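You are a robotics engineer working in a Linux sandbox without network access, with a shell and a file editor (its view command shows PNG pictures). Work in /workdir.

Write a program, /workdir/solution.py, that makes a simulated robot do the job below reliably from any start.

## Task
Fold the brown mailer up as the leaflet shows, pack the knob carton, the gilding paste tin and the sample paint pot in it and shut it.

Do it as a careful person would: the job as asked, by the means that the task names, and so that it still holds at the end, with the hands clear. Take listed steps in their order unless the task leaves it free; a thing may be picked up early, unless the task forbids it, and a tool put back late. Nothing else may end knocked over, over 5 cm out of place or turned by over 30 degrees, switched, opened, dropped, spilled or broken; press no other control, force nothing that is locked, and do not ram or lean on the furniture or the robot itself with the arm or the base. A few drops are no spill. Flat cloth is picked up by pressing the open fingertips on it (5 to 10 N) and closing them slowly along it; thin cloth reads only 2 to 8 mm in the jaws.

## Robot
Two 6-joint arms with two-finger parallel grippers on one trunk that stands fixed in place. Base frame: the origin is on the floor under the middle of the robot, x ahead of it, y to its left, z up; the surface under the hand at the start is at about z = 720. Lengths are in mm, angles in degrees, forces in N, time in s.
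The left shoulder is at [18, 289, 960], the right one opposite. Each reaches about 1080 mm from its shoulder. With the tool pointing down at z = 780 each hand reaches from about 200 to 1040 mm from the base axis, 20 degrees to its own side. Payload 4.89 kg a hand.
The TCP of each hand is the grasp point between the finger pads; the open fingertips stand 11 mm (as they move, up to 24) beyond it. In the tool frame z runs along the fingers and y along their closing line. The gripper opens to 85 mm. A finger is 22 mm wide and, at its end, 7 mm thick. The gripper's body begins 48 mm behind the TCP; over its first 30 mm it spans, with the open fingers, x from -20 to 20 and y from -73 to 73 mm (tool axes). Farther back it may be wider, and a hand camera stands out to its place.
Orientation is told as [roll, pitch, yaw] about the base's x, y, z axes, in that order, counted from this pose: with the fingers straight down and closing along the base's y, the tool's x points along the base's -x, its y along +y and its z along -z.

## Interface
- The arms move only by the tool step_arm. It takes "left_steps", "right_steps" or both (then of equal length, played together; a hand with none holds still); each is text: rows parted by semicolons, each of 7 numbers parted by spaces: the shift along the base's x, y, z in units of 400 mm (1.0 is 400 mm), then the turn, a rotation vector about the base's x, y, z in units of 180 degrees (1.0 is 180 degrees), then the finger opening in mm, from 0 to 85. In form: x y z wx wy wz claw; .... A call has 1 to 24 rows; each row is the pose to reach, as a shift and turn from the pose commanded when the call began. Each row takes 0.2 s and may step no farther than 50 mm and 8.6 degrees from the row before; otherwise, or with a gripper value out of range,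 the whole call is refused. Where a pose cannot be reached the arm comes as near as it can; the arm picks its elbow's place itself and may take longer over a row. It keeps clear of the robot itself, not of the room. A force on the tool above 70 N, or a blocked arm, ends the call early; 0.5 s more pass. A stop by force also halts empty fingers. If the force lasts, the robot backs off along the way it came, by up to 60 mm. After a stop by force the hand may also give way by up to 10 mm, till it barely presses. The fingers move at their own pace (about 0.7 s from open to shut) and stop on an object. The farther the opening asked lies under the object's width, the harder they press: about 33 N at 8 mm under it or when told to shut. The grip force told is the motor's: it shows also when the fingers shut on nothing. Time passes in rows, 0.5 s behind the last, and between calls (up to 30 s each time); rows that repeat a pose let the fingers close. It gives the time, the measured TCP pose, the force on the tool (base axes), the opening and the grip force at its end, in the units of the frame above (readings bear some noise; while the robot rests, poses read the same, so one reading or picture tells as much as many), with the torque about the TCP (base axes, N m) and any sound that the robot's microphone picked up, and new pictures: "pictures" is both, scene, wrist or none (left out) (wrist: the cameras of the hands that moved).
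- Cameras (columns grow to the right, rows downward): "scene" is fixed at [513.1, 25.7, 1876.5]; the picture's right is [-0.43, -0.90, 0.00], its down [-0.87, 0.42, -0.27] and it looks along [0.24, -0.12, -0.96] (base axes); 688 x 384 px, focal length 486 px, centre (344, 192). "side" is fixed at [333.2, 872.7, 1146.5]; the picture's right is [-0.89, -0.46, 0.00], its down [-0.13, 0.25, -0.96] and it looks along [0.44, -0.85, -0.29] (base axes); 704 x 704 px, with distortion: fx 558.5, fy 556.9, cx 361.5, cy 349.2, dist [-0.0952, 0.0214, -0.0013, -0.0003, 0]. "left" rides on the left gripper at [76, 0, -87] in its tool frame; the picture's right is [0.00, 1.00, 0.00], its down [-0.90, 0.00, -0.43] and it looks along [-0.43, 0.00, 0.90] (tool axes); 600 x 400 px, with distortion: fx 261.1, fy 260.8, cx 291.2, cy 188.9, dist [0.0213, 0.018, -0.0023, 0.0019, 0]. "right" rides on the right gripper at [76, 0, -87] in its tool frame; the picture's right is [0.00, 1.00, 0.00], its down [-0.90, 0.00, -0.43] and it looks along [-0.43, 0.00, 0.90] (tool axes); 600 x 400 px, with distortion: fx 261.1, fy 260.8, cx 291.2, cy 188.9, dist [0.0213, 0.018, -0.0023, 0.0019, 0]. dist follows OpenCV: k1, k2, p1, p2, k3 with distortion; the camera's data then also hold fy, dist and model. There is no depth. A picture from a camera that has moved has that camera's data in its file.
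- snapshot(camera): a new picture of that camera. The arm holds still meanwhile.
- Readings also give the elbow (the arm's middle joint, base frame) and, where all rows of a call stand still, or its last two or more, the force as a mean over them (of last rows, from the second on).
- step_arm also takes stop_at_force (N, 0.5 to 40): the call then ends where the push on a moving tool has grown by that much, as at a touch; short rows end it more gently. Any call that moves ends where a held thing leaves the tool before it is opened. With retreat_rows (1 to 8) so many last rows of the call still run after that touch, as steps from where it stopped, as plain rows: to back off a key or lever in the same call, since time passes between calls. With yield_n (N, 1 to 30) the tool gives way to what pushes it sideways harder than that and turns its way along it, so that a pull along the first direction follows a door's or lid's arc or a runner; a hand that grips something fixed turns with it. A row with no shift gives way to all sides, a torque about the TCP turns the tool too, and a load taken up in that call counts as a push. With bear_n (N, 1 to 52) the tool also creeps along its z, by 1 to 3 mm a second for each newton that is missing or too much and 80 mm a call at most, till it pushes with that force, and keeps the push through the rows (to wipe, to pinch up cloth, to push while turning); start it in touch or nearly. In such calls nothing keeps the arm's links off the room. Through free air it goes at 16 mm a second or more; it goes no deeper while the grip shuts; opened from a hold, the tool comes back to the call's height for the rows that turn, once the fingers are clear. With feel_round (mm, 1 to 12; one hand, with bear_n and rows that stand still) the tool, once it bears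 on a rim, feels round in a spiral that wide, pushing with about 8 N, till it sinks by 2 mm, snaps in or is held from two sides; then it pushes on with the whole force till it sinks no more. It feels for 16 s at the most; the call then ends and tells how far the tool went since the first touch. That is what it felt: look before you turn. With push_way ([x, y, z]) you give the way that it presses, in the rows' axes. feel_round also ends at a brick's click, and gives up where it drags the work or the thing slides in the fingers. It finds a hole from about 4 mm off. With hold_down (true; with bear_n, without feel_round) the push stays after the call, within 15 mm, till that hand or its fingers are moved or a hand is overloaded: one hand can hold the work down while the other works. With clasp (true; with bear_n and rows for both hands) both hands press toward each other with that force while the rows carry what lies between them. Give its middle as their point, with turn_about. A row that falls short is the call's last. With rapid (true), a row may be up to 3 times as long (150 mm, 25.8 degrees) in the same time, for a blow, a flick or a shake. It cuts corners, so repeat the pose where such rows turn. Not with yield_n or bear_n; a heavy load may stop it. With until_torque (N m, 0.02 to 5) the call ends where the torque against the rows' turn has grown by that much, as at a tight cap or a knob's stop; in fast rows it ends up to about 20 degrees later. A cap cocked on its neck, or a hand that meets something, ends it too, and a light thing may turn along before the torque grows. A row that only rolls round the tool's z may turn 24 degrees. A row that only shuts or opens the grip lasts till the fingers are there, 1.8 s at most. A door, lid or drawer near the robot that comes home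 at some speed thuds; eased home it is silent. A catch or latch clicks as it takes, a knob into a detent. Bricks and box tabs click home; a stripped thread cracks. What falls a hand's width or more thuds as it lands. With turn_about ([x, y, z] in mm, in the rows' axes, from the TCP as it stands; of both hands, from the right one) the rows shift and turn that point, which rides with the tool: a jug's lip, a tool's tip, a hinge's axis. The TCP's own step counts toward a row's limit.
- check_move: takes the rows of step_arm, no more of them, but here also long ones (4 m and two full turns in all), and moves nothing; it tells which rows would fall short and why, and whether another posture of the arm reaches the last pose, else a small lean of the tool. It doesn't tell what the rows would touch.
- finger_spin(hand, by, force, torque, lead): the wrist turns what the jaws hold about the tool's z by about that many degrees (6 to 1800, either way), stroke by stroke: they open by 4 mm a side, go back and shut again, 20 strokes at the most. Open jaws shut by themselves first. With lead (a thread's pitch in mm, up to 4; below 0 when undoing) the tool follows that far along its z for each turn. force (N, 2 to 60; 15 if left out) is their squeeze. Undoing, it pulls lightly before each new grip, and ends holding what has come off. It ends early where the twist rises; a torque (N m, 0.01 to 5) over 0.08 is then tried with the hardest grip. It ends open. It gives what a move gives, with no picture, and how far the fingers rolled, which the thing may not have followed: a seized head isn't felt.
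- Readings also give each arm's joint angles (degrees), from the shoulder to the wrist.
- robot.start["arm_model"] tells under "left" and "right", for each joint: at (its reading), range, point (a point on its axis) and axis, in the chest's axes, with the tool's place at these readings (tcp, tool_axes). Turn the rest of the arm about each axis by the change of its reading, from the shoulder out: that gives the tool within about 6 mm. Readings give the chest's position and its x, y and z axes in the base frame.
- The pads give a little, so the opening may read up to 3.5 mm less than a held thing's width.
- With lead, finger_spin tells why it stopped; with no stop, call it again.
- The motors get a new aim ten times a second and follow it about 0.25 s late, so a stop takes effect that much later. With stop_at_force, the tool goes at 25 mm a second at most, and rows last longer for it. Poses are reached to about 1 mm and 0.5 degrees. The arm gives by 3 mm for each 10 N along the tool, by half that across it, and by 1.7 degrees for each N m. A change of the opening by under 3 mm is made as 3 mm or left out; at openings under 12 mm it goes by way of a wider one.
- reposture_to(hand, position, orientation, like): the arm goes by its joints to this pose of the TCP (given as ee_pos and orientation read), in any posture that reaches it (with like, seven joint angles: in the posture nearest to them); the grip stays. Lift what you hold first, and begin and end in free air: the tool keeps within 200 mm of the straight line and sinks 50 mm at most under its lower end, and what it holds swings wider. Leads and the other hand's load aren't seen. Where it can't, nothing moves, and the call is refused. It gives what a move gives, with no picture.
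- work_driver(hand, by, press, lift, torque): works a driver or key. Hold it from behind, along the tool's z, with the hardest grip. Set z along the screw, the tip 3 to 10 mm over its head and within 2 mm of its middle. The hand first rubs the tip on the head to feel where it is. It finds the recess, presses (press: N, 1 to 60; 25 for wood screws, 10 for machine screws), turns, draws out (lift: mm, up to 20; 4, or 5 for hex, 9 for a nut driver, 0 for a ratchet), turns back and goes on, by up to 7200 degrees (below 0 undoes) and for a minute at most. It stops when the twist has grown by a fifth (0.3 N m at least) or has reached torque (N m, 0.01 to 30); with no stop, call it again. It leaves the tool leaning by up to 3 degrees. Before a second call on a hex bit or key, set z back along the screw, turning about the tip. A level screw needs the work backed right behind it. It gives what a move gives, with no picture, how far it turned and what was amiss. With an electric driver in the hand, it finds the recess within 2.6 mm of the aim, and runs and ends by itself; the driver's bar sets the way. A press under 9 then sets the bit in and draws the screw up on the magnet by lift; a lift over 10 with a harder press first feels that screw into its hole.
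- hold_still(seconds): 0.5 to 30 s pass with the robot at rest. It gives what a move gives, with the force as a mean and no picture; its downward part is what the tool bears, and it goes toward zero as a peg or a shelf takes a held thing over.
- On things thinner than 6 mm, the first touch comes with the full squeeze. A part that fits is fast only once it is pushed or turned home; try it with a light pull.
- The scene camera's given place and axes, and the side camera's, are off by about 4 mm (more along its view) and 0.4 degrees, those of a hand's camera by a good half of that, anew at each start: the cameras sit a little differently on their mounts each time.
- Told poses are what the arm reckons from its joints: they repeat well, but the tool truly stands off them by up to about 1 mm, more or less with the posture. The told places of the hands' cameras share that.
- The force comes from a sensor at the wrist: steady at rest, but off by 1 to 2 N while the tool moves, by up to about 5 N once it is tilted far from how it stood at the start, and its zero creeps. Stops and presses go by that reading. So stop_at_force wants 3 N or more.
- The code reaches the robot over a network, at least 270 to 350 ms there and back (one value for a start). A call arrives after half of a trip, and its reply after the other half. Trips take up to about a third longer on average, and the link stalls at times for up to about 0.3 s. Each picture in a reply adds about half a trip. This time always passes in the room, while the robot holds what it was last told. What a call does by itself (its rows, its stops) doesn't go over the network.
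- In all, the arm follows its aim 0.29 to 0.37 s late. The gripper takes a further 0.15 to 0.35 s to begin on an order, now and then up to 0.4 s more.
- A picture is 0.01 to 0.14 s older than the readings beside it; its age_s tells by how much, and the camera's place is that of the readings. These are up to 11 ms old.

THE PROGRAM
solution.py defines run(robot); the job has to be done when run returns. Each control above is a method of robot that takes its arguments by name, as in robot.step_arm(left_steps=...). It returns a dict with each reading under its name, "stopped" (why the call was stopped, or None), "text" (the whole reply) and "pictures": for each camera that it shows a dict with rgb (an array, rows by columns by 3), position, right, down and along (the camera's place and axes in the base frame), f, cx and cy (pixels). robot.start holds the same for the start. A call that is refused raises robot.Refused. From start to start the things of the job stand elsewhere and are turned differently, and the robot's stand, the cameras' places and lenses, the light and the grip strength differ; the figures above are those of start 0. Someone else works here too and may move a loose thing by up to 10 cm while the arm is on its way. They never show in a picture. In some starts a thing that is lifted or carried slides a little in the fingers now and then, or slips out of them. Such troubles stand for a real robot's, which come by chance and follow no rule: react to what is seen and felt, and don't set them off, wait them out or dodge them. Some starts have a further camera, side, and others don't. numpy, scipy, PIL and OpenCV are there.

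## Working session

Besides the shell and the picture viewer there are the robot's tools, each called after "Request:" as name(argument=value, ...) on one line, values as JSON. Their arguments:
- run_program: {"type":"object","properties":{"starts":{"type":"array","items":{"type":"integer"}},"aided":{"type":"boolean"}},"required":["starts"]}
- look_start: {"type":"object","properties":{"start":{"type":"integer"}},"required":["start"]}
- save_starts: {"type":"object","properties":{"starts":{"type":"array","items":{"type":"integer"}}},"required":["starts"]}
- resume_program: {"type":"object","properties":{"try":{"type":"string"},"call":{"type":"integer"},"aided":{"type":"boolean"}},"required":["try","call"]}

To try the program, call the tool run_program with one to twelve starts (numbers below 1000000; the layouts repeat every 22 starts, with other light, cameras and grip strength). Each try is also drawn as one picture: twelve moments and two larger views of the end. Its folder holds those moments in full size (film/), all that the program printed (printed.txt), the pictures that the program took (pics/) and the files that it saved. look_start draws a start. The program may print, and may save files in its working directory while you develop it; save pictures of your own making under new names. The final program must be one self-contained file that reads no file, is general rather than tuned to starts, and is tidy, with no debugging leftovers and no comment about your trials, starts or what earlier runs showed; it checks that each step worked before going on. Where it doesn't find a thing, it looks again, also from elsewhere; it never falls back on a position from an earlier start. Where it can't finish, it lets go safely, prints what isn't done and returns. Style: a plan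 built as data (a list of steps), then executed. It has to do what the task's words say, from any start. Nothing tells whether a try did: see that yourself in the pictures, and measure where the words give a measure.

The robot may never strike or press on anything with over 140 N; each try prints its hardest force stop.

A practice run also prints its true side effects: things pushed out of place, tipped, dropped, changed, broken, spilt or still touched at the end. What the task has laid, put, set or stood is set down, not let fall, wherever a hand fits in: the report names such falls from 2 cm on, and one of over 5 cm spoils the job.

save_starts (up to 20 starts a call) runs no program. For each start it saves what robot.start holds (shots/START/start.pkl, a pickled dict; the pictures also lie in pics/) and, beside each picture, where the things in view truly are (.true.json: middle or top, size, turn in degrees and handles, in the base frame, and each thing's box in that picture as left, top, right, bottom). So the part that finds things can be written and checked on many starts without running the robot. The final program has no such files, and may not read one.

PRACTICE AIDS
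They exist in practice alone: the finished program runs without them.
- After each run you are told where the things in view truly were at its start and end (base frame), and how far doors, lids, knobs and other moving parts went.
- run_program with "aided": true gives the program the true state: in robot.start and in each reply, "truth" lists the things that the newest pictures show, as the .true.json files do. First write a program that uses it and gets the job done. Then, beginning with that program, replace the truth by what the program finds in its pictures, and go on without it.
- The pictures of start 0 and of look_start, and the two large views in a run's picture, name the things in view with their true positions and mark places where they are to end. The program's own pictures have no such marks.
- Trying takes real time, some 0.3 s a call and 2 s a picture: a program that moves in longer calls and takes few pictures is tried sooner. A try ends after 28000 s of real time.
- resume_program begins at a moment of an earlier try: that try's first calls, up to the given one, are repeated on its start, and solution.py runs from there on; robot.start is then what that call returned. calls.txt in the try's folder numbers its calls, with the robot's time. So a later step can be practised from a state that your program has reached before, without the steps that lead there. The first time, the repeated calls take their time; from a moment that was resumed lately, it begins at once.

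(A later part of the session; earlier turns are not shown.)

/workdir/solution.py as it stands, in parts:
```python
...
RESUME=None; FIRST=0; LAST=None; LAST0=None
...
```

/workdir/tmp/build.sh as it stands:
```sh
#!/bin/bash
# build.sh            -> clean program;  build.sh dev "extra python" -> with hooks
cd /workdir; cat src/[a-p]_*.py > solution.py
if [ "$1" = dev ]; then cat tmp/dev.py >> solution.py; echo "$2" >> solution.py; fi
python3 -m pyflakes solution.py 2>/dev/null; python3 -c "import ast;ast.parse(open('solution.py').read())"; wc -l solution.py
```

Request:
resume_program(try="094_start164", call=151, aided=true)

```text
start 164: the program ran to its end; ended at 470 s after 27 calls; force stops 0; side effects: none; picture: runs/111_start164/film.png
truly, at the start (base frame, mm): brown mailer middle [795.0, -91.0, 721.0], turned 33.0 degrees; knob carton middle [672.0, -382.0, 743.0], turned -117.0 degrees; brown mailer inside top [793.0, -88.0, 723.0], turned 33.0 degrees; gilding paste tin middle [748.0, -421.0, 739.0], turned -117.0 degrees; sample paint pot middle [824.0, -459.0, 745.0], turned -117.0 degrees; brown mailer tuck flap middle [659.0, 118.0, 721.0], turned to -0.0 degrees (shut 90.0, open 0.0); brown mailer lid middle [702.0, 51.0, 721.0], turned to -0.0 degrees (shut 90.0, open 0.0); brown mailer left lid wing middle [615.0, -5.0, 721.0], turned to 0.0 degrees (shut 90.0, open 0.0); brown mailer right lid wing middle [789.0, 108.0, 721.0], turned to 0.0 degrees (shut 90.0, open 0.0); brown mailer back wall middle [748.0, -20.0, 721.0], turned to -0.0 degrees (shut 90.0, open 0.0); brown mailer left back ear middle [653.0, -83.0, 721.0], turned to 0.0 degrees (shut 90.0, open 0.0); brown mailer right back ear middle [845.0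, 42.0, 721.0], turned to 0.0 degrees (shut 90.0, open 0.0); order board middle [748.0, -421.0, 724.0], turned -117.0 degrees; brown mailer left outer wall middle [692.0, -158.0, 721.0], turned to -0.0 degrees (shut 90.0, open 0.0); brown mailer left wall top middle [665.0, -176.0, 721.0], turned to 0.0 degrees (shut 90.0, open 0.0); brown mailer right outer wall middle [897.0, -25.0, 721.0], turned to -0.0 degrees (shut 90.0, open 0.0)
truly, at the end (base frame, mm): brown mailer middle [550.0, 4.0, 721.0], turned -89.0 degrees; knob carton middle [672.0, -382.0, 743.0], turned -117.0 degrees; brown mailer inside top [554.0, 4.0, 723.0], turned -89.0 degrees; gilding paste tin middle [748.0, -421.0, 739.0], turned -117.0 degrees; sample paint pot middle [824.0, -459.0, 745.0], turned -117.0 degrees; brown mailer right inner wall middle [554.0, -149.0, 792.0], turned to 19.9 degrees (shut 90.0, open 0.0); brown mailer right wall top middle [553.0, -134.0, 764.0], turned to 0.2 degrees (shut 90.0, open 0.0); brown mailer left lid wing middle [610.0, 109.0, 835.0], turned to -1.4 degrees (shut 90.0, open 0.0); brown mailer right lid wing middle [614.0, -98.0, 835.0], turned to -0.3 degrees (shut 90.0, open 0.0); brown mailer left wall top middle [548.0, 94.0, 779.0], turned to 91.7 degrees (shut 90.0, open 0.0); brown mailer right outer wall middle [553.0, -110.0, 742.0], turned to 43.8 degrees (shut 90.0, open 0.0); brown mailer right front ear middle [519.0, -89.0, 750.0], turned to 85.4 degrees (shut 90.0, open 0.0); brown mailer left front ear middle [516.0, 93.0, 750.0], turned to 89.5 degrees (shut 90.0, open 0.0); brown mailer left outer wall middle [548.0, 97.0, 751.0], turned to 89.5 degrees (shut 90.0, open 0.0); brown mailer left inner wall middle [548.0, 90.0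, 751.0], turned to 87.6 degrees (shut 90.0, open 0.0); brown mailer right back ear middle [585.0, -88.0, 750.0], turned to 84.1 degrees (shut 90.0, open 0.0)
truly, parts that move: brown mailer tuck flap turns from 90 (shut) to 0 (open) degrees: -0 at the start, -0 to -0 on the way, 0 at the end; brown mailer lid turns from 90 (shut) to 0 (open) degrees: -0 at the start, -2.5 to 0.8 on the way, -0.9 at the end; brown mailer left lid wing turns from 90 (shut) to 0 (open) degrees: 0 at the start, -3.1 to 0 on the way, -1.4 at the end; brown mailer right lid wing turns from 90 (shut) to 0 (open) degrees: 0 at the start, -0.3 to 1.4 on the way, -0.3 at the end; brown mailer back wall turns from 90 (shut) to 0 (open) degrees: -0 at the start, -0 to 92.4 on the way, 87.8 at the end; brown mailer left back ear turns from 90 (shut) to 0 (open) degrees: 0 at the start, 0 to 90 on the way, 89.5 at the end; brown mailer right back ear turns from 90 (shut) to 0 (open) degrees: 0 at the start, 0 to 94.3 on the way, 84.1 at the end; brown mailer left outer wall turns from 90 (shut) to 0 (open) degrees: -0 at the start, -0 to 90.4 on the way, 89.5 at the end
roll the left wall in
The mailer is folded, packed and shut.
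sim 470 real 175 calls 178
```

```bash
cd /workdir; d=$(ls -d runs/111_*); sed -E 's/ (rfe|rbe|lfe|lbe|RB|RF|LF|LB|row|riw)[=:][-0-9]+//g' $d/log.txt | cut -c1-170 | sed -n '8,18p;$p'
```

```text
157 t416/60 l [-112.9   -6.1   97.2] F[-2.  0.  1.] w0.0/22  | [-0.3 -0.9] 0.1 low=83 lwt=2 liw=20 lw=-3
158 t419/71 l [-88.6  -5.8  90.3] F[-0. -4. 24.] w0.0/22  | [ 0.1 -0.9] 0.1 low=89 lwt=61 liw=20 lw=-3
159 t424/83 l [-163.2   -5.4  100.1] F[1. 1. 1.] w0.0/23  | [-0.  -0.7] 0.2 bw=91.7 low=90 lwt=52 lw=-3
160 t426/90 l [-184.2   -7.6   58.9] F[1. 2. 1.] w48.0/0  | [-0.  -0.7] 0.2 bw=91.7 low=90 lwt=50
161 t430/101 l [-79.   -7.1  73.8] F[-2. -1.  5.] w48.4/1  | [ 0.1 -0.9] 0.1 low=90 lwt=59 liw=41
162 t433/106 r [87.7  0.1 67.3] F[-1.  1.  4.] w22.4/0  | [ 0.1 -0.9] 0.1 low=90 lwt=63 liw=39
163 t438/119 l [-85.1  -6.3  38.1] F[2. 2. 7.] w21.2/12  | [-0.2 -0.5] -0.2 low=89 lwt=84 liw=82
164 t440/123 l [-88.6  -6.4  38.5] F[0. 1. 2.] w14.0/8 row 3 (right): the held thing left the tool; | [-0.2 -0.5] -0.2 low=90 lwt=71 liw=104
165 t442/127 l [-89.4  -6.5  38. ] F[-1. -0.  8.] w9.2/28  | [ 0.7 -0.9] 0.1 low=90 lwt=70 liw=110
166 t443/130 l [-89.4  -6.5  37.9] F[-1. -0.  8.] w9.2/28  | [ 0.7 -0.9] 0.1 low=90 lwt=70 liw=110
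167 t446/135 l [-89.2  -6.   33.2] F[-5. -5. 34.] w9.2/28  heard: click, click | [ 0.7 -0.9] 0.1 low=90 lwt=82 liw=98
## The mailer is folded, packed and shut.
```

```bash
cd /workdir; tmp/build.sh dev "FIRST=8; LAST=9; $(cat tmp/res164.txt)
def hold_ears(arms,side):
    F=arms.frame; slant=42; opening=2*(52-61.5*sind(slant)); v=(56.5-54.5*sind(slant))*sind(10)/np.tan(np.radians(slant))
    p=aim((88,v,CARD/2+54.5*cosd(slant)),tilted(-90,10,0),opening,(0,0,reach(opening)))
    arms.aims[RIGHT]=Pose(F.point(*(p.position-16*UP)),F.axes@p.axes,opening); return p
def bend_flap(job,side):
    arms=job.arms; F=arms.frame
    p=aim((-96,0,52),pitched(15)@tilted(180,30,180),0,(-11,0,REACH))
    arms.aims[LEFT]=Pose(F.point(*p.position),F.axes@p.axes,0)
    for path,speed in ((UP_FLAP,8),(OVER_FLAP[:1],3),(OVER_FLAP[1:],3),(OFF_FLAP,8)):
        arms.move({side:[astride(side,u+4,z,0,l) for u,z,l in path]},speed)
    job.mailer = job.mailer.changed(folds=dict(zip(both(side, 0, *FLAP), (50, 45, 35))))
TRIES=1"
```

```text
1526 solution.py
```

Request:
resume_program(try="094_start164", call=156, aided=true)

```text
start 164: the program ran to its end; ended at 472 s after 23 calls; force stops 0; side effects: none; picture: runs/112_start164/film.png
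truly, at the start (base frame, mm): brown mailer middle [795.0, -91.0, 721.0], turned 33.0 degrees; knob carton middle [672.0, -382.0, 743.0], turned -117.0 degrees; brown mailer inside top [793.0, -88.0, 723.0], turned 33.0 degrees; gilding paste tin middle [748.0, -421.0, 739.0], turned -117.0 degrees; sample paint pot middle [824.0, -459.0, 745.0], turned -117.0 degrees; brown mailer tuck flap middle [659.0, 118.0, 721.0], turned to -0.0 degrees (shut 90.0, open 0.0); brown mailer lid middle [702.0, 51.0, 721.0], turned to -0.0 degrees (shut 90.0, open 0.0); brown mailer left lid wing middle [615.0, -5.0, 721.0], turned to 0.0 degrees (shut 90.0, open 0.0); brown mailer right lid wing middle [789.0, 108.0, 721.0], turned to 0.0 degrees (shut 90.0, open 0.0); brown mailer back wall middle [748.0, -20.0, 721.0], turned to -0.0 degrees (shut 90.0, open 0.0); brown mailer left back ear middle [653.0, -83.0, 721.0], turned to 0.0 degrees (shut 90.0, open 0.0); brown mailer right back ear middle [845.0, 42.0, 721.0], turned to 0.0 degrees (shut 90.0, open 0.0); order board middle [748.0, -421.0, 724.0], turned -117.0 degrees; brown mailer left outer wall middle [692.0, -158.0, 721.0], turned to -0.0 degrees (shut 90.0, open 0.0); brown mailer left wall top middle [665.0, -176.0, 721.0], turned to 0.0 degrees (shut 90.0, open 0.0); brown mailer right outer wall middle [897.0, -25.0, 721.0], turned to -0.0 degrees (shut 90.0, open 0.0)
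truly, at the end (base frame, mm): brown mailer middle [550.0, 4.0, 721.0], turned -89.0 degrees; knob carton middle [672.0, -382.0, 743.0], turned -117.0 degrees; brown mailer inside top [554.0, 4.0, 723.0], turned -89.0 degrees; gilding paste tin middle [748.0, -421.0, 739.0], turned -117.0 degrees; sample paint pot middle [824.0, -459.0, 745.0], turned -117.0 degrees; brown mailer right inner wall middle [553.0, -148.0, 792.0], turned to 19.9 degrees (shut 90.0, open 0.0); brown mailer right wall top middle [553.0, -133.0, 764.0], turned to 0.2 degrees (shut 90.0, open 0.0); brown mailer right lid wing middle [612.0, -98.0, 835.0], turned to -0.4 degrees (shut 90.0, open 0.0); brown mailer left lid wing middle [608.0, 109.0, 835.0], turned to -1.4 degrees (shut 90.0, open 0.0); brown mailer left wall top middle [549.0, 95.0, 779.0], turned to 92.7 degrees (shut 90.0, open 0.0); brown mailer right outer wall middle [552.0, -110.0, 742.0], turned to 43.9 degrees (shut 90.0, open 0.0); brown mailer right front ear middle [519.0, -88.0, 750.0], turned to 85.4 degrees (shut 90.0, open 0.0); brown mailer left front ear middle [516.0, 94.0, 750.0], turned to 89.5 degrees (shut 90.0, open 0.0); brown mailer left outer wall middle [549.0, 98.0, 751.0], turned to 89.5 degrees (shut 90.0, open 0.0); brown mailer left inner wall middle [549.0, 91.0, 751.0], turned to 86.6 degrees (shut 90.0, open 0.0); brown mailer right back ear middle [584.0, -87.0, 750.0], turned to 84.9 degrees (shut 90.0, open 0.0)
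truly, parts that move: brown mailer tuck flap turns from 90 (shut) to 0 (open) degrees: -0 at the start, -0 to -0 on the way, 0 at the end; brown mailer lid turns from 90 (shut) to 0 (open) degrees: -0 at the start, -0.8 to -0 on the way, -0.8 at the end; brown mailer left lid wing turns from 90 (shut) to 0 (open) degrees: 0 at the start, -5.6 to 0 on the way, -1.4 at the end; brown mailer right lid wing turns from 90 (shut) to 0 (open) degrees: 0 at the start, -0.4 to 0 on the way, -0.4 at the end; brown mailer back wall turns from 90 (shut) to 0 (open) degrees: -0 at the start, -0 to 89 on the way, 89 at the end; brown mailer left back ear turns from 90 (shut) to 0 (open) degrees: 0 at the start, 0 to 90 on the way, 89.5 at the end; brown mailer right back ear turns from 90 (shut) to 0 (open) degrees: 0 at the start, 0 to 93.7 on the way, 84.9 at the end; brown mailer left outer wall turns from 90 (shut) to 0 (open) degrees: -0 at the start, -0 to 90.4 on the way, 89.5 at the end
roll the left wall in
The mailer is folded, packed and shut.
sim 472 real 132 calls 179
```

```bash
cd /workdir; d=$(ls -d runs/112_*); sed -E 's/ (rfe|rbe|lfe|lbe|RB|RF|LF|LB|row|riw)[=:][-0-9]+//g' $d/log.txt | cut -c1-170 | sed -n '3,18p;$p'
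```

```text
157 t417/20 l [-112.7   -5.3   96.4] F[-1.  0.  2.] w0.0/22  | [ 0.1 -0.9] 0.1 low=83 lwt=3 liw=20 lw=-3
158 t419/25 l [-96.6  -5.6  96.2] F[-6.  2.  2.] w0.0/22  | [ 0.1 -0.9] 0.1 low=90 lwt=9 liw=29 lw=-6
159 t421/30 l [-88.5  -5.7  88.6] F[-0. -3. 21.] w0.0/18  | [ 0.1 -0.9] 0.1 low=89 lwt=73 liw=20 lw=-3
160 t426/43 l [-163.7   -5.1  100.1] F[1. 1. 1.] w0.0/23  | [ 0.1 -0.9] 0.1 low=49 lwt=37 liw=19
161 t428/49 l [-184.5   -8.1   58.6] F[0. 2. 1.] w47.6/0  | [ 0.1 -0.9] 0.1 low=49 lwt=37 liw=19
162 t432/60 l [-79.1  -6.7  73.2] F[-2. -0.  5.] w48.0/1  | [ 0.1 -0.9] 0.1 low=87 lwt=65 liw=38
163 t435/66 r [87.4 -0.1 67.5] F[-1.  0.  4.] w23.6/0  | [ 0.1 -0.9] 0.1 low=87 lwt=67 liw=37
164 t440/77 l [-85.4  -5.5  39.1] F[ 2. -0.  9.] w22.8/18  | [-0.9 -0.8] 0.1 low=89 lwt=89 liw=76
165 t443/82 l [-90.1  -5.8  39.1] F[-0. -0. 10.] w9.2/20  | [ 0.4 -0.9] 0.1 low=90 lwt=72 liw=109
166 t444/85 l [-90.1  -5.8  39.1] F[-1. -0. 10.] w9.2/20  | [ 0.4 -0.9] 0.1 low=90 lwt=72 liw=108
167 t446/91 l [-89.8  -4.8  29.6] F[-2. -3. 26.] w9.2/21  heard: click, click | [ 0.4 -0.9] 0.1 low=90 lwt=81 liw=99
168 t448/95 l [-89.8  -4.4  29.5] F[-1. -1.  1.] w9.2/20  | [ 0.4 -0.9] 0.1 low=90 lwt=81 liw=99
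169 t449/99 l [-89.8  -4.3  29.6] F[0. 1. 0.] w40.4/0  | [ 0.4 -0.5] -0.2 low=90 lwt=81 liw=98
170 t452/103 l [-90.1  -4.1  92.9] F[0. 0. 1.] w0.0/20  | [ 0.4 -0.5] -0.2 low=90 lwt=81 liw=98
171 t454/108 l [-88.7  -4.1  85.9] F[-1. -6. 31.] w0.0/18  | [ 0.4 -0.5] -0.2 low=90 lwt=94 liw=87
172 t456/112 l [-89.6 -14.7 121.8] F[-0.  1. -0.] w0.0/20  | [ 0.1 -0.9] 0.1 low=90 lwt=93 liw=87
## The mailer is folded, packed and shut.
```

```bash
cd /workdir; tmp/build.sh; cp solution.py tmp/solution_113.py; cp -r src tmp/src_113; awk 'length>100' solution.py | wc -l; grep -c "truth\|_log\|RESUME" solution.py
```

```text
1429 solution.py
0
0
```

Request:
run_program(starts=[167,168,169,170,171,172,173,174,175,176,177])

```text
start 167: the program ran to its end; ended at 798 s after 309 calls; force stops 0; side effects: none; picture: runs/113_start167/film.png
truly, at the start (base frame, mm): brown mailer middle [748.0, -110.0, 721.0], turned -109.0 degrees; knob carton middle [753.0, -454.0, 743.0], turned 171.0 degrees; brown mailer inside top [752.0, -111.0, 723.0], turned -109.0 degrees; gilding paste tin middle [739.0, -538.0, 739.0], turned 171.0 degrees; sample paint pot middle [726.0, -622.0, 745.0], turned 171.0 degrees; brown mailer front wall middle [668.0, -82.0, 721.0], turned to 0.0 degrees (shut 90.0, open 0.0); brown mailer left front ear middle [707.0, 26.0, 721.0], turned to -0.0 degrees (shut 90.0, open 0.0); brown mailer right front ear middle [631.0, -190.0, 721.0], turned to -0.0 degrees (shut 90.0, open 0.0); brown mailer left outer wall middle [789.0, 5.0, 721.0], turned to -0.0 degrees (shut 90.0, open 0.0); brown mailer right outer wall middle [707.0, -226.0, 721.0], turned to -0.0 degrees (shut 90.0, open 0.0); brown mailer left wall top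 middle [800.0, 36.0, 721.0], turned to 0.0 degrees (shut 90.0, open 0.0); brown mailer right wall top middle [697.0, -256.0, 721.0], turned to 0.0 degrees (shut 90.0, open 0.0); order board middle [739.0, -538.0, 724.0], turned 171.0 degrees; brown mailer left inner wall middle [810.0, 66.0, 721.0], turned to 0.0 degrees (shut 90.0, open 0.0); brown mailer right inner wall middle [686.0, -286.0, 721.0], turned to 0.0 degrees (shut 90.0, open 0.0); brown mailer back wall middle [829.0, -139.0, 721.0], turned to -0.0 degrees (shut 90.0, open 0.0)
truly, at the end (base frame, mm): brown mailer middle [554.0, -3.0, 721.0], turned -88.0 degrees; knob carton middle [545.0, 30.0, 737.0], turned 92.0 degrees; brown mailer inside top [558.0, -2.0, 723.0], turned -88.0 degrees; gilding paste tin middle [581.0, -29.0, 733.0], turned 92.0 degrees; sample paint pot middle [531.0, -35.0, 740.0], turned 172.0 degrees; brown mailer left wall top middle [551.0, 88.0, 780.0], turned to 89.0 degrees (shut 90.0, open 0.0); brown mailer right wall top middle [557.0, -93.0, 779.0], turned to 92.6 degrees (shut 90.0, open 0.0); brown mailer left outer wall middle [551.0, 91.0, 751.0], turned to 89.5 degrees (shut 90.0, open 0.0); brown mailer left front ear middle [520.0, 86.0, 749.0], turned to 89.5 degrees (shut 90.0, open 0.0); brown mailer right outer wall middle [558.0, -96.0, 751.0], turned to 89.5 degrees (shut 90.0, open 0.0); brown mailer right front ear middle [526.0, -94.0, 749.0], turned to 89.5 degrees (shut 90.0, open 0.0); brown mailer left inner wall middle [552.0, 84.0, 751.0], turned to 90.3 degrees (shut 90.0, open 0.0); brown mailer left lid wing middle [552.0, 74.0, 756.0], turned to 103.3 degrees (shut 90.0, open 0.0); brown mailer right inner wall middle [557.0, -89.0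, 751.0], turned to 86.7 degrees (shut 90.0, open 0.0); brown mailer left back ear middle [583.0, 88.0, 749.0], turned to 89.5 degrees (shut 90.0, open 0.0); brown mailer right lid wing middle [558.0, -80.0, 756.0], turned to 101.6 degrees (shut 90.0, open 0.0)
truly, parts that move: brown mailer front wall turns from 90 (shut) to 0 (open) degrees: 0 at the start, 0 to 132.2 on the way, 89.3 at the end; brown mailer left front ear turns from 90 (shut) to 0 (open) degrees: -0 at the start, -0 to 163.1 on the way, 89.5 at the end; brown mailer right front ear turns from 90 (shut) to 0 (open) degrees: -0 at the start, -0 to 162.8 on the way, 89.5 at the end; brown mailer left outer wall turns from 90 (shut) to 0 (open) degrees: -0 at the start, -0.1 to 93.4 on the way, 89.5 at the end; brown mailer right outer wall turns from 90 (shut) to 0 (open) degrees: -0 at the start, -0.1 to 92.6 on the way, 89.5 at the end; brown mailer left wall top turns from 90 (shut) to 0 (open) degrees: 0 at the start, -1 to 91.2 on the way, 89 at the end; brown mailer right wall top turns from 90 (shut) to 0 (open) degrees: 0 at the start, -1.3 to 96.4 on the way, 92.6 at the end; brown mailer left inner wall turns from 90 (shut) to 0 (open) degrees: 0 at the start, 0 to 109.7 on the way, 90.3 at the end
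lay the blank square
fold the front wall up
start the back wall's crease
fold the back wall up
fold the right ears in
fold the left ears in
raise the right flap
raise the left flap
roll the left wall in
roll the right wall in
pack the knob carton
pack the gilding paste tin
pack the sample paint pot
  setback: the load slipped out of the fingers
  check failed: the sample paint pot is not in the tray
pack the sample paint pot
fold the lid's wings and tuck
shut the lid
The mailer is folded, packed and shut.

start 168: the program ran to its end; ended at 725 s after 278 calls; force stops 0; side effects: none; picture: runs/113_start168/film.png
truly, at the start (base frame, mm): brown mailer middle [703.0, -149.0, 721.0], turned -75.0 degrees; knob carton middle [825.0, -472.0, 743.0], turned 92.0 degrees; brown mailer inside top [707.0, -148.0, 723.0], turned -75.0 degrees; gilding paste tin middle [740.0, -474.0, 739.0], turned 92.0 degrees; sample paint pot middle [655.0, -476.0, 745.0], turned 92.0 degrees; brown mailer right front ear middle [651.0, -282.0, 721.0], turned to -0.0 degrees (shut 90.0, open 0.0); order board middle [740.0, -474.0, 724.0], turned 92.0 degrees; brown mailer left front ear middle [592.0, -60.0, 721.0], turned to -0.0 degrees (shut 90.0, open 0.0); brown mailer left inner wall middle [655.0, 31.0, 721.0], turned to 0.0 degrees (shut 90.0, open 0.0); brown mailer left wall top middle [663.0, 1.0, 721.0], turned to 0.0 degrees (shut 90.0, open 0.0); brown mailer right inner wall middle [751.0, -329.0, 721.0], turned to 0.0 degrees (shut 90.0, open 0.0); brown mailer left outer wall middle [672.0, -31.0, 721.0], turned to -0.0 degrees (shut 90.0, open 0.0); brown mailer right wall top middle [743.0, -299.0, 721.0], turned to 0.0 degrees (shut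 90.0, open 0.0); brown mailer right outer wall middle [735.0, -267.0, 721.0], turned to -0.0 degrees (shut 90.0, open 0.0); brown mailer front wall middle [621.0, -171.0, 721.0], turned to 0.0 degrees (shut 90.0, open 0.0); brown mailer left back ear middle [755.0, -16.0, 721.0], turned to 0.0 degrees (shut 90.0, open 0.0)
truly, at the end (base frame, mm): brown mailer middle [534.0, 8.0, 721.0], turned -89.0 degrees; knob carton middle [525.0, 41.0, 737.0], turned 92.0 degrees; brown mailer inside top [538.0, 8.0, 723.0], turned -89.0 degrees; gilding paste tin middle [558.0, -17.0, 733.0], turned 92.0 degrees; sample paint pot middle [512.0, -24.0, 740.0], turned 92.0 degrees; brown mailer left wall top middle [532.0, 98.0, 780.0], turned to 89.3 degrees (shut 90.0, open 0.0); brown mailer right wall top middle [536.0, -82.0, 779.0], turned to 92.8 degrees (shut 90.0, open 0.0); brown mailer left outer wall middle [531.0, 101.0, 751.0], turned to 89.5 degrees (shut 90.0, open 0.0); brown mailer left front ear middle [500.0, 97.0, 749.0], turned to 89.5 degrees (shut 90.0, open 0.0); brown mailer right outer wall middle [536.0, -86.0, 751.0], turned to 89.5 degrees (shut 90.0, open 0.0); brown mailer right front ear middle [504.0, -83.0, 749.0], turned to 89.5 degrees (shut 90.0, open 0.0); brown mailer left inner wall middle [532.0, 94.0, 751.0], turned to 90.0 degrees (shut 90.0, open 0.0); brown mailer left lid wing middle [532.0, 85.0, 756.0], turned to 103.3 degrees (shut 90.0, open 0.0); brown mailer right inner wall middle [536.0, -78.0, 751.0], turned to 86.5 degrees (shut 90.0, open 0.0); brown mailer left back ear middle [563.0, 99.0, 749.0], turned to 89.5 degrees (shut 90.0, open 0.0); brown mailer right lid wing middle [536.0, -70.0, 756.0], turned to 101.7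 degrees (shut 90.0, open 0.0)
truly, parts that move: brown mailer right front ear turns from 90 (shut) to 0 (open) degrees: -0 at the start, -0 to 163.1 on the way, 89.5 at the end; brown mailer left front ear turns from 90 (shut) to 0 (open) degrees: -0 at the start, -0 to 162.1 on the way, 89.5 at the end; brown mailer left inner wall turns from 90 (shut) to 0 (open) degrees: 0 at the start, 0 to 109.6 on the way, 90 at the end; brown mailer left wall top turns from 90 (shut) to 0 (open) degrees: 0 at the start, -0.1 to 91.2 on the way, 89.3 at the end; brown mailer right inner wall turns from 90 (shut) to 0 (open) degrees: 0 at the start, 0 to 108.2 on the way, 86.5 at the end; brown mailer left outer wall turns from 90 (shut) to 0 (open) degrees: -0 at the start, -0.1 to 91.2 on the way, 89.5 at the end; brown mailer right wall top turns from 90 (shut) to 0 (open) degrees: 0 at the start, -1.5 to 97.8 on the way, 92.8 at the end; brown mailer right outer wall turns from 90 (shut) to 0 (open) degrees: -0 at the start, -0 to 92.9 on the way, 89.5 at the end
lay the blank square
fold the front wall up
start the back wall's crease
fold the back wall up
fold the right ears in
fold the left ears in
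raise the right flap
raise the left flap
roll the left wall in
roll the right wall in
pack the knob carton
pack the gilding paste tin
pack the sample paint pot
fold the lid's wings and tuck
shut the lid
The mailer is folded, packed and shut.

start 169: the program ran to its end; ended at 809 s after 298 calls; force stops 0; side effects: none; picture: runs/113_start169/film.png
truly, at the start (base frame, mm): brown mailer middle [709.0, -88.0, 721.0], turned -81.0 degrees; knob carton middle [822.0, -470.0, 743.0], turned 57.0 degrees; brown mailer inside top [713.0, -87.0, 723.0], turned -81.0 degrees; gilding paste tin middle [750.0, -424.0, 739.0], turned 57.0 degrees; sample paint pot middle [679.0, -377.0, 745.0], turned 57.0 degrees; brown mailer left front ear middle [608.0, 13.0, 721.0], turned to -0.0 degrees (shut 90.0, open 0.0); order board middle [750.0, -424.0, 724.0], turned 57.0 degrees; brown mailer left inner wall middle [681.0, 97.0, 721.0], turned to 0.0 degrees (shut 90.0, open 0.0); brown mailer left wall top middle [685.0, 65.0, 721.0], turned to 0.0 degrees (shut 90.0, open 0.0); brown mailer left outer wall middle [690.0, 33.0, 721.0], turned to -0.0 degrees (shut 90.0, open 0.0); brown mailer front wall middle [624.0, -101.0, 721.0], turned to 0.0 degrees (shut 90.0, open 0.0); brown mailer right inner wall middle [737.0, -272.0, 721.0], turned to 0.0 degrees (shut 90.0, open 0.0); brown mailer right front ear middle [643.0, -214.0, 721.0], turned to -0.0 degrees (shut 90.0, open 0.0); brown mailer right wall top middle [732.0, -241.0, 721.0], turned to 0.0 degrees (shut 90.0, open 0.0); brown mailer left back ear middle [775.0, 38.0, 721.0], turned to 0.0 degrees (shut 90.0, open 0.0); brown mailer right outer wall middle [727.0, -209.0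, 721.0], turned to -0.0 degrees (shut 90.0, open 0.0)
truly, at the end (base frame, mm): brown mailer middle [582.0, -3.0, 721.0], turned -89.0 degrees; knob carton middle [574.0, 29.0, 737.0], turned 92.0 degrees; brown mailer inside top [586.0, -3.0, 723.0], turned -89.0 degrees; gilding paste tin middle [609.0, -30.0, 733.0], turned 91.0 degrees; sample paint pot middle [562.0, -36.0, 740.0], turned 57.0 degrees; brown mailer left wall top middle [580.0, 87.0, 779.0], turned to 91.3 degrees (shut 90.0, open 0.0); brown mailer right wall top middle [584.0, -93.0, 779.0], turned to 92.1 degrees (shut 90.0, open 0.0); brown mailer left outer wall middle [580.0, 91.0, 751.0], turned to 89.5 degrees (shut 90.0, open 0.0); brown mailer left front ear middle [548.0, 86.0, 749.0], turned to 89.5 degrees (shut 90.0, open 0.0); brown mailer right outer wall middle [584.0, -97.0, 751.0], turned to 89.5 degrees (shut 90.0, open 0.0); brown mailer right front ear middle [552.0, -94.0, 749.0], turned to 89.5 degrees (shut 90.0, open 0.0); brown mailer left inner wall middle [580.0, 83.0, 751.0], turned to 88.0 degrees (shut 90.0, open 0.0); brown mailer left lid wing middle [581.0, 74.0, 756.0], turned to 103.2 degrees (shut 90.0, open 0.0); brown mailer right inner wall middle [584.0, -89.0, 751.0], turned to 87.2 degrees (shut 90.0, open 0.0); brown mailer left back ear middle [611.0, 88.0, 749.0], turned to 89.5 degrees (shut 90.0, open 0.0); brown mailer right lid wing middle [584.0, -81.0, 756.0], turned to 101.8 degrees (shut 90.0, open 0.0)
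truly, parts that move: brown mailer left front ear turns from 90 (shut) to 0 (open) degrees: -0 at the start, -0 to 163.8 on the way, 89.5 at the end; brown mailer left inner wall turns from 90 (shut) to 0 (open) degrees: 0 at the start, 0 to 100.7 on the way, 88 at the end; brown mailer left wall top turns from 90 (shut) to 0 (open) degrees: 0 at the start, -2 to 92.5 on the way, 91.3 at the end; brown mailer left outer wall turns from 90 (shut) to 0 (open) degrees: -0 at the start, -0.1 to 92.9 on the way, 89.5 at the end; brown mailer front wall turns from 90 (shut) to 0 (open) degrees: 0 at the start, 0 to 132.3 on the way, 89.3 at the end; brown mailer right inner wall turns from 90 (shut) to 0 (open) degrees: 0 at the start, 0 to 108.8 on the way, 87.2 at the end; brown mailer right front ear turns from 90 (shut) to 0 (open) degrees: -0 at the start, -0 to 164.6 on the way, 89.5 at the end; brown mailer right wall top turns from 90 (shut) to 0 (open) degrees: 0 at the start, -1 to 94.1 on the way, 92.1 at the end
lay the blank square
fold the front wall up
start the back wall's crease
  check failed: not folded far enough: back wall
start the back wall's crease
fold the back wall up
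fold the right ears in
fold the left ears in
raise the right flap
raise the left flap
roll the left wall in
roll the right wall in
pack the knob carton
pack the gilding paste tin
pack the sample paint pot
fold the lid's wings and tuck
shut the lid
The mailer is folded, packed and shut.

start 170: the program ran to its end; ended at 802 s after 295 calls; force stops 0; side effects: none; picture: runs/113_start170/film.png
truly, at the start (base frame, mm): brown mailer middle [752.0, -119.0, 722.0], turned -140.0 degrees; knob carton middle [691.0, -425.0, 743.0], turned -100.0 degrees; brown mailer inside top [755.0, -122.0, 723.0], turned -140.0 degrees; gilding paste tin middle [775.0, -439.0, 739.0], turned -100.0 degrees; sample paint pot middle [859.0, -453.0, 745.0], turned -100.0 degrees; brown mailer front wall middle [698.0, -53.0, 722.0], turned to -0.0 degrees (shut 90.0, open 0.0); brown mailer right front ear middle [610.0, -127.0, 722.0], turned to -0.0 degrees (shut 90.0, open 0.0); brown mailer right inner wall middle [608.0, -237.0, 722.0], turned to 0.0 degrees (shut 90.0, open 0.0); order board middle [775.0, -439.0, 724.0], turned -100.0 degrees; brown mailer left front ear middle [787.0, 19.0, 722.0], turned to -0.0 degrees (shut 90.0, open 0.0); brown mailer right wall top middle [633.0, -217.0, 722.0], turned to 0.0 degrees (shut 90.0, open 0.0); brown mailer right outer wall middle [658.0, -197.0, 722.0], turned to -0.1 degrees (shut 90.0, open 0.0); brown mailer right back ear middle [717.0, -257.0, 722.0], turned to -0.0 degrees (shut 90.0, open 0.0); brown mailer right lid wing middle [781.0, -316.0, 722.0], turned to -0.0 degrees (shut 90.0, open 0.0); brown mailer left outer wall middle [847.0, -41.0, 722.0], turned to -0.1 degrees (shut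 90.0, open 0.0); brown mailer left wall top middle [871.0, -20.0, 722.0], turned to 0.0 degrees (shut 90.0, open 0.0)
truly, at the end (base frame, mm): brown mailer middle [531.0, -9.0, 721.0], turned -88.0 degrees; knob carton middle [521.0, 22.0, 737.0], turned -88.0 degrees; brown mailer inside top [535.0, -9.0, 723.0], turned -88.0 degrees; gilding paste tin middle [555.0, -36.0, 733.0], turned -92.0 degrees; sample paint pot middle [509.0, -42.0, 740.0], turned -99.0 degrees; brown mailer left wall top middle [528.0, 81.0, 780.0], turned to 88.4 degrees (shut 90.0, open 0.0); brown mailer right wall top middle [533.0, -99.0, 779.0], turned to 92.1 degrees (shut 90.0, open 0.0); brown mailer left outer wall middle [528.0, 85.0, 751.0], turned to 89.5 degrees (shut 90.0, open 0.0); brown mailer left front ear middle [496.0, 80.0, 749.0], turned to 89.5 degrees (shut 90.0, open 0.0); brown mailer left inner wall middle [528.0, 77.0, 751.0], turned to 90.9 degrees (shut 90.0, open 0.0); brown mailer right outer wall middle [533.0, -102.0, 751.0], turned to 89.5 degrees (shut 90.0, open 0.0); brown mailer right front ear middle [501.0, -100.0, 749.0], turned to 89.5 degrees (shut 90.0, open 0.0); brown mailer left lid wing middle [529.0, 68.0, 756.0], turned to 103.2 degrees (shut 90.0, open 0.0); brown mailer left back ear middle [559.0, 82.0, 749.0], turned to 89.5 degrees (shut 90.0, open 0.0); brown mailer right inner wall middle [533.0, -95.0, 751.0], turned to 87.2 degrees (shut 90.0, open 0.0); brown mailer right lid wing middle [533.0, -87.0, 756.0], turned to 101.8 degrees (shut 90.0, open 0.0)
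truly, parts that move: brown mailer front wall turns from 90 (shut) to 0 (open) degrees: -0 at the start, -0.1 to 132.2 on the way, 89.3 at the end; brown mailer right front ear turns from 90 (shut) to 0 (open) degrees: -0 at the start, -0 to 162.4 on the way, 89.5 at the end; brown mailer right inner wall turns from 90 (shut) to 0 (open) degrees: 0 at the start, 0 to 108.8 on the way, 87.2 at the end; brown mailer left front ear turns from 90 (shut) to 0 (open) degrees: -0 at the start, -0 to 164.4 on the way, 89.5 at the end; brown mailer right wall top turns from 90 (shut) to 0 (open) degrees: 0 at the start, -1.1 to 97.4 on the way, 92.1 at the end; brown mailer right outer wall turns from 90 (shut) to 0 (open) degrees: -0.1 at the start, -0.1 to 92.4 on the way, 89.5 at the end; brown mailer right back ear turns from 90 (shut) to 0 (open) degrees: -0 at the start, -0 to 161 on the way, 89.5 at the end; brown mailer right lid wing turns from 90 (shut) to 0 (open) degrees: -0 at the start, -0.5 to 172 on the way, 101.8 at the end
lay the blank square
fold the front wall up
start the back wall's crease
fold the back wall up
fold the right ears in
fold the left ears in
raise the right flap
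raise the left flap
roll the left wall in
roll the right wall in
pack the knob carton
pack the gilding paste tin
pack the sample paint pot
fold the lid's wings and tuck
shut the lid
The mailer is folded, packed and shut.

start 171: the program ran to its end; ended at 795 s after 295 calls; force stops 0; side effects: none; picture: runs/113_start171/film.png
truly, at the start (base frame, mm): brown mailer middle [704.0, -192.0, 721.0], turned -4.0 degrees; knob carton middle [735.0, -437.0, 743.0], turned -180.0 degrees; brown mailer inside top [705.0, -188.0, 723.0], turned -4.0 degrees; gilding paste tin middle [736.0, -522.0, 739.0], turned -180.0 degrees; sample paint pot middle [736.0, -607.0, 745.0], turned -180.0 degrees; brown mailer left inner wall middle [518.0, -180.0, 721.0], turned to 0.0 degrees (shut 90.0, open 0.0); brown mailer left back ear middle [595.0, -100.0, 721.0], turned to 0.0 degrees (shut 90.0, open 0.0); brown mailer left wall top middle [550.0, -182.0, 721.0], turned to 0.0 degrees (shut 90.0, open 0.0); order board middle [736.0, -522.0, 724.0], turned -180.0 degrees; brown mailer left lid wing middle [612.0, -15.0, 721.0], turned to 0.0 degrees (shut 90.0, open 0.0); brown mailer left outer wall middle [582.0, -184.0, 721.0], turned to -0.0 degrees (shut 90.0, open 0.0); brown mailer left front ear middle [585.0, -269.0, 721.0], turned to -0.0 degrees (shut 90.0, open 0.0); brown mailer back wall middle [710.0, -106.0, 721.0], turned to -0.0 degrees (shut 90.0, open 0.0); brown mailer lid middle [715.0, -22.0, 721.0], turned to -0.0 degrees (shut 90.0, open 0.0); brown mailer front wall middle [699.0, -277.0, 721.0], turned to 0.0 degrees (shut 90.0, open 0.0); brown mailer tuck flap middle [720.0, 58.0, 721.0], turned to -0.0 degrees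 (shut 90.0, open 0.0)
truly, at the end (base frame, mm): brown mailer middle [549.0, 5.0, 721.0], turned -88.0 degrees; knob carton middle [541.0, 36.0, 737.0], turned 92.0 degrees; brown mailer inside top [553.0, 5.0, 723.0], turned -88.0 degrees; gilding paste tin middle [576.0, -22.0, 733.0], turned 92.0 degrees; sample paint pot middle [525.0, -27.0, 740.0], turned 179.0 degrees; brown mailer left wall top middle [546.0, 95.0, 779.0], turned to 92.6 degrees (shut 90.0, open 0.0); brown mailer right wall top middle [553.0, -86.0, 779.0], turned to 92.0 degrees (shut 90.0, open 0.0); brown mailer left outer wall middle [546.0, 98.0, 751.0], turned to 89.5 degrees (shut 90.0, open 0.0); brown mailer left front ear middle [514.0, 93.0, 749.0], turned to 89.5 degrees (shut 90.0, open 0.0); brown mailer right outer wall middle [553.0, -89.0, 751.0], turned to 89.5 degrees (shut 90.0, open 0.0); brown mailer right front ear middle [521.0, -87.0, 749.0], turned to 89.5 degrees (shut 90.0, open 0.0); brown mailer left inner wall middle [546.0, 91.0, 751.0], turned to 86.7 degrees (shut 90.0, open 0.0); brown mailer left lid wing middle [547.0, 82.0, 756.0], turned to 103.2 degrees (shut 90.0, open 0.0); brown mailer right inner wall middle [552.0, -82.0, 751.0], turned to 87.3 degrees (shut 90.0, open 0.0); brown mailer left back ear middle [577.0, 96.0, 749.0], turned to 89.5 degrees (shut 90.0, open 0.0); brown mailer right lid wing middle [553.0, -75.0, 756.0], turned to 96.7 degrees (shut 90.0, open 0.0)
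truly, parts that move: brown mailer left inner wall turns from 90 (shut) to 0 (open) degrees: 0 at the start, 0 to 108.1 on the way, 86.7 at the end; brown mailer left back ear turns from 90 (shut) to 0 (open) degrees: 0 at the start, -1.4 to 163.3 on the way, 89.5 at the end; brown mailer left wall top turns from 90 (shut) to 0 (open) degrees: 0 at the start, -1.5 to 94.6 on the way, 92.6 at the end; brown mailer left lid wing turns from 90 (shut) to 0 (open) degrees: 0 at the start, -3 to 172 on the way, 103.2 at the end; brown mailer left outer wall turns from 90 (shut) to 0 (open) degrees: -0 at the start, -0.1 to 93 on the way, 89.5 at the end; brown mailer left front ear turns from 90 (shut) to 0 (open) degrees: -0 at the start, -0 to 163.2 on the way, 89.5 at the end; brown mailer back wall turns from 90 (shut) to 0 (open) degrees: -0 at the start, -0 to 92.4 on the way, 90.9 at the end; brown mailer lid turns from 90 (shut) to 0 (open) degrees: -0 at the start, -3.4 to 91.5 on the way, 91.5 at the end
lay the blank square
fold the front wall up
start the back wall's crease
fold the back wall up
fold the right ears in
fold the left ears in
raise the right flap
raise the left flap
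roll the left wall in
roll the right wall in
pack the knob carton
pack the gilding paste tin
pack the sample paint pot
fold the lid's wings and tuck
shut the lid
The mailer is folded, packed and shut.

start 172: the program ran to its end; ended at 759 s after 280 calls; force stops 0; side effects: none; picture: runs/113_start172/film.png
truly, at the start (base frame, mm): brown mailer middle [720.0, -116.0, 721.0], turned -105.0 degrees; knob carton middle [666.0, -515.0, 743.0], turned -108.0 degrees; brown mailer inside top [724.0, -117.0, 723.0], turned -105.0 degrees; gilding paste tin middle [747.0, -541.0, 739.0], turned -108.0 degrees; sample paint pot middle [827.0, -567.0, 745.0], turned -108.0 degrees; brown mailer front wall middle [638.0, -94.0, 721.0], turned to 0.0 degrees (shut 90.0, open 0.0); brown mailer left front ear middle [669.0, 17.0, 721.0], turned to -0.0 degrees (shut 90.0, open 0.0); brown mailer right front ear middle [609.0, -205.0, 721.0], turned to -0.0 degrees (shut 90.0, open 0.0); brown mailer left outer wall middle [752.0, 2.0, 721.0], turned to -0.0 degrees (shut 90.0, open 0.0); brown mailer left wall top middle [761.0, 34.0, 721.0], turned to 0.0 degrees (shut 90.0, open 0.0); brown mailer left inner wall middle [769.0, 64.0, 721.0], turned to 0.0 degrees (shut 90.0, open 0.0); brown mailer right outer wall middle [688.0, -234.0, 721.0], turned to -0.0 degrees (shut 90.0, open 0.0); brown mailer right wall top middle [680.0, -265.0, 721.0], turned to 0.0 degrees (shut 90.0, open 0.0); brown mailer back wall middle [803.0, -138.0, 721.0], turned to -0.0 degrees (shut 90.0, open 0.0); brown mailer left back ear middle [832.0, -27.0, 721.0], turned to 0.0 degrees (shut 90.0, open 0.0); brown mailer right inner wall middle [672.0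, -296.0, 721.0], turned to 0.0 degrees (shut 90.0, open 0.0)
truly, at the end (base frame, mm): brown mailer middle [536.0, 0.0, 721.0], turned -88.0 degrees; knob carton middle [525.0, 32.0, 737.0], turned -88.0 degrees; brown mailer inside top [540.0, 0.0, 723.0], turned -88.0 degrees; gilding paste tin middle [561.0, -27.0, 733.0], turned -87.0 degrees; sample paint pot middle [513.0, -33.0, 740.0], turned -108.0 degrees; brown mailer left wall top middle [532.0, 90.0, 779.0], turned to 91.2 degrees (shut 90.0, open 0.0); brown mailer right wall top middle [539.0, -91.0, 779.0], turned to 92.9 degrees (shut 90.0, open 0.0); brown mailer left outer wall middle [532.0, 93.0, 751.0], turned to 89.5 degrees (shut 90.0, open 0.0); brown mailer left front ear middle [500.0, 88.0, 749.0], turned to 89.5 degrees (shut 90.0, open 0.0); brown mailer right outer wall middle [539.0, -94.0, 751.0], turned to 89.5 degrees (shut 90.0, open 0.0); brown mailer right front ear middle [507.0, -92.0, 749.0], turned to 89.5 degrees (shut 90.0, open 0.0); brown mailer left inner wall middle [533.0, 86.0, 751.0], turned to 88.1 degrees (shut 90.0, open 0.0); brown mailer left back ear middle [563.0, 91.0, 749.0], turned to 89.5 degrees (shut 90.0, open 0.0); brown mailer right inner wall middle [539.0, -87.0, 751.0], turned to 86.4 degrees (shut 90.0, open 0.0); brown mailer left lid wing middle [533.0, 77.0, 756.0], turned to 103.2 degrees (shut 90.0, open 0.0); brown mailer right lid wing middle [539.0, -78.0, 756.0], turned to 101.8 degrees (shut 90.0, open 0.0)
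truly, parts that move: brown mailer front wall turns from 90 (shut) to 0 (open) degrees: 0 at the start, 0 to 132.2 on the way, 89.3 at the end; brown mailer left front ear turns from 90 (shut) to 0 (open) degrees: -0 at the start, -0 to 164.4 on the way, 89.5 at the end; brown mailer right front ear turns from 90 (shut) to 0 (open) degrees: -0 at the start, -0 to 165.9 on the way, 89.5 at the end; brown mailer left outer wall turns from 90 (shut) to 0 (open) degrees: -0 at the start, -0.1 to 93.6 on the way, 89.5 at the end; brown mailer left wall top turns from 90 (shut) to 0 (open) degrees: 0 at the start, -1.3 to 98.4 on the way, 91.2 at the end; brown mailer left inner wall turns from 90 (shut) to 0 (open) degrees: 0 at the start, 0 to 110.6 on the way, 88.1 at the end; brown mailer right outer wall turns from 90 (shut) to 0 (open) degrees: -0 at the start, -0 to 93 on the way, 89.5 at the end; brown mailer right wall top turns from 90 (shut) to 0 (open) degrees: 0 at the start, -1.4 to 98.9 on the way, 92.9 at the end
lay the blank square
fold the front wall up
start the back wall's crease
fold the back wall up
fold the right ears in
fold the left ears in
raise the right flap
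raise the left flap
roll the left wall in
roll the right wall in
pack the knob carton
pack the gilding paste tin
pack the sample paint pot
fold the lid's wings and tuck
shut the lid
The mailer is folded, packed and shut.

start 173: the program ran to its end; ended at 760 s after 279 calls; force stops 0; side effects: none; picture: runs/113_start173/film.png
truly, at the start (base frame, mm): brown mailer middle [726.0, -104.0, 721.0], turned -112.0 degrees; knob carton middle [662.0, -494.0, 743.0], turned -62.0 degrees; brown mailer inside top [730.0, -105.0, 723.0], turned -112.0 degrees; gilding paste tin middle [737.0, -454.0, 739.0], turned -62.0 degrees; sample paint pot middle [813.0, -414.0, 745.0], turned -62.0 degrees; brown mailer front wall middle [647.0, -72.0, 721.0], turned to 0.0 degrees (shut 90.0, open 0.0); brown mailer left front ear middle [691.0, 34.0, 721.0], turned to -0.0 degrees (shut 90.0, open 0.0); brown mailer right front ear middle [605.0, -179.0, 721.0], turned to -0.0 degrees (shut 90.0, open 0.0); brown mailer left outer wall middle [772.0, 10.0, 721.0], turned to -0.0 degrees (shut 90.0, open 0.0); brown mailer right outer wall middle [680.0, -217.0, 721.0], turned to -0.0 degrees (shut 90.0, open 0.0); brown mailer left wall top middle [784.0, 40.0, 721.0], turned to 0.0 degrees (shut 90.0, open 0.0); brown mailer right wall top middle [668.0, -247.0, 721.0], turned to 0.0 degrees (shut 90.0, open 0.0); brown mailer left inner wall middle [795.0, 70.0, 721.0], turned to 0.0 degrees (shut 90.0, open 0.0); brown mailer right inner wall middle [656.0, -277.0, 721.0], turned to 0.0 degrees (shut 90.0, open 0.0); brown mailer back wall middle [805.0, -136.0, 721.0], turned to -0.0 degrees (shut 90.0, open 0.0); brown mailer left back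 ear middle [847.0, -28.0, 721.0], turned to 0.0 degrees (shut 90.0, open 0.0)
truly, at the end (base frame, mm): brown mailer middle [552.0, -2.0, 721.0], turned -89.0 degrees; knob carton middle [544.0, 29.0, 737.0], turned -89.0 degrees; brown mailer inside top [556.0, -2.0, 723.0], turned -89.0 degrees; gilding paste tin middle [579.0, -31.0, 733.0], turned -90.0 degrees; sample paint pot middle [530.0, -36.0, 740.0], turned -62.0 degrees; brown mailer left wall top middle [551.0, 88.0, 779.0], turned to 90.6 degrees (shut 90.0, open 0.0); brown mailer right wall top middle [553.0, -92.0, 779.0], turned to 92.3 degrees (shut 90.0, open 0.0); brown mailer left outer wall middle [551.0, 92.0, 751.0], turned to 89.5 degrees (shut 90.0, open 0.0); brown mailer left front ear middle [519.0, 88.0, 749.0], turned to 89.5 degrees (shut 90.0, open 0.0); brown mailer right outer wall middle [553.0, -96.0, 751.0], turned to 89.5 degrees (shut 90.0, open 0.0); brown mailer left inner wall middle [551.0, 84.0, 751.0], turned to 88.7 degrees (shut 90.0, open 0.0); brown mailer right front ear middle [521.0, -93.0, 749.0], turned to 89.5 degrees (shut 90.0, open 0.0); brown mailer left lid wing middle [551.0, 75.0, 756.0], turned to 103.3 degrees (shut 90.0, open 0.0); brown mailer right inner wall middle [553.0, -88.0, 751.0], turned to 87.0 degrees (shut 90.0, open 0.0); brown mailer left back ear middle [582.0, 89.0, 749.0], turned to 89.5 degrees (shut 90.0, open 0.0); brown mailer right lid wing middle [553.0, -80.0, 756.0], turned to 101.8 degrees (shut 90.0, open 0.0)
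truly, parts that move: brown mailer front wall turns from 90 (shut) to 0 (open) degrees: 0 at the start, 0 to 133.7 on the way, 89.2 at the end; brown mailer left front ear turns from 90 (shut) to 0 (open) degrees: -0 at the start, -0 to 164 on the way, 89.5 at the end; brown mailer right front ear turns from 90 (shut) to 0 (open) degrees: -0 at the start, -0 to 163.1 on the way, 89.5 at the end; brown mailer left outer wall turns from 90 (shut) to 0 (open) degrees: -0 at the start, -0.1 to 91.5 on the way, 89.5 at the end; brown mailer right outer wall turns from 90 (shut) to 0 (open) degrees: -0 at the start, -0 to 93.2 on the way, 89.5 at the end; brown mailer left wall top turns from 90 (shut) to 0 (open) degrees: 0 at the start, -0.4 to 92.4 on the way, 90.6 at the end; brown mailer right wall top turns from 90 (shut) to 0 (open) degrees: 0 at the start, -1.7 to 94.3 on the way, 92.3 at the end; brown mailer left inner wall turns from 90 (shut) to 0 (open) degrees: 0 at the start, 0 to 110.3 on the way, 88.7 at the end
lay the blank square
fold the front wall up
start the back wall's crease
fold the back wall up
fold the right ears in
fold the left ears in
raise the right flap
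raise the left flap
roll the left wall in
roll the right wall in
pack the knob carton
pack the gilding paste tin
pack the sample paint pot
fold the lid's wings and tuck
shut the lid
The mailer is folded, packed and shut.

start 174: the program ran to its end; ended at 792 s after 296 calls; force stops 0; side effects: none; picture: runs/113_start174/film.png
truly, at the start (base frame, mm): brown mailer middle [760.0, -118.0, 721.0], turned -158.0 degrees; knob carton middle [660.0, -438.0, 743.0], turned -113.0 degrees; brown mailer inside top [762.0, -122.0, 723.0], turned -158.0 degrees; gilding paste tin middle [738.0, -471.0, 739.0], turned -113.0 degrees; sample paint pot middle [816.0, -504.0, 745.0], turned -113.0 degrees; brown mailer right front ear middle [622.0, -83.0, 721.0], turned to -0.0 degrees (shut 90.0, open 0.0); brown mailer front wall middle [729.0, -39.0, 721.0], turned to 0.0 degrees (shut 90.0, open 0.0); order board middle [738.0, -471.0, 724.0], turned -113.0 degrees; brown mailer right outer wall middle [646.0, -164.0, 721.0], turned to -0.0 degrees (shut 90.0, open 0.0); brown mailer right wall top middle [616.0, -176.0, 721.0], turned to 0.0 degrees (shut 90.0, open 0.0); brown mailer right inner wall middle [587.0, -187.0, 721.0], turned to 0.0 degrees (shut 90.0, open 0.0); brown mailer right lid wing middle [727.0, -315.0, 721.0], turned to 0.0 degrees (shut 90.0, open 0.0); brown mailer right back ear middle [684.0, -239.0, 721.0], turned to 0.0 degrees (shut 90.0, open 0.0); brown mailer left front ear middle [836.0, 2.0, 721.0], turned to -0.0 degrees (shut 90.0, open 0.0); brown mailer back wall middle [792.0, -198.0, 721.0], turned to -0.0 degrees (shut 90.0, open 0.0); brown mailer left outer wall middle [874.0, -73.0, 721.0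], turned to -0.0 degrees (shut 90.0, open 0.0)
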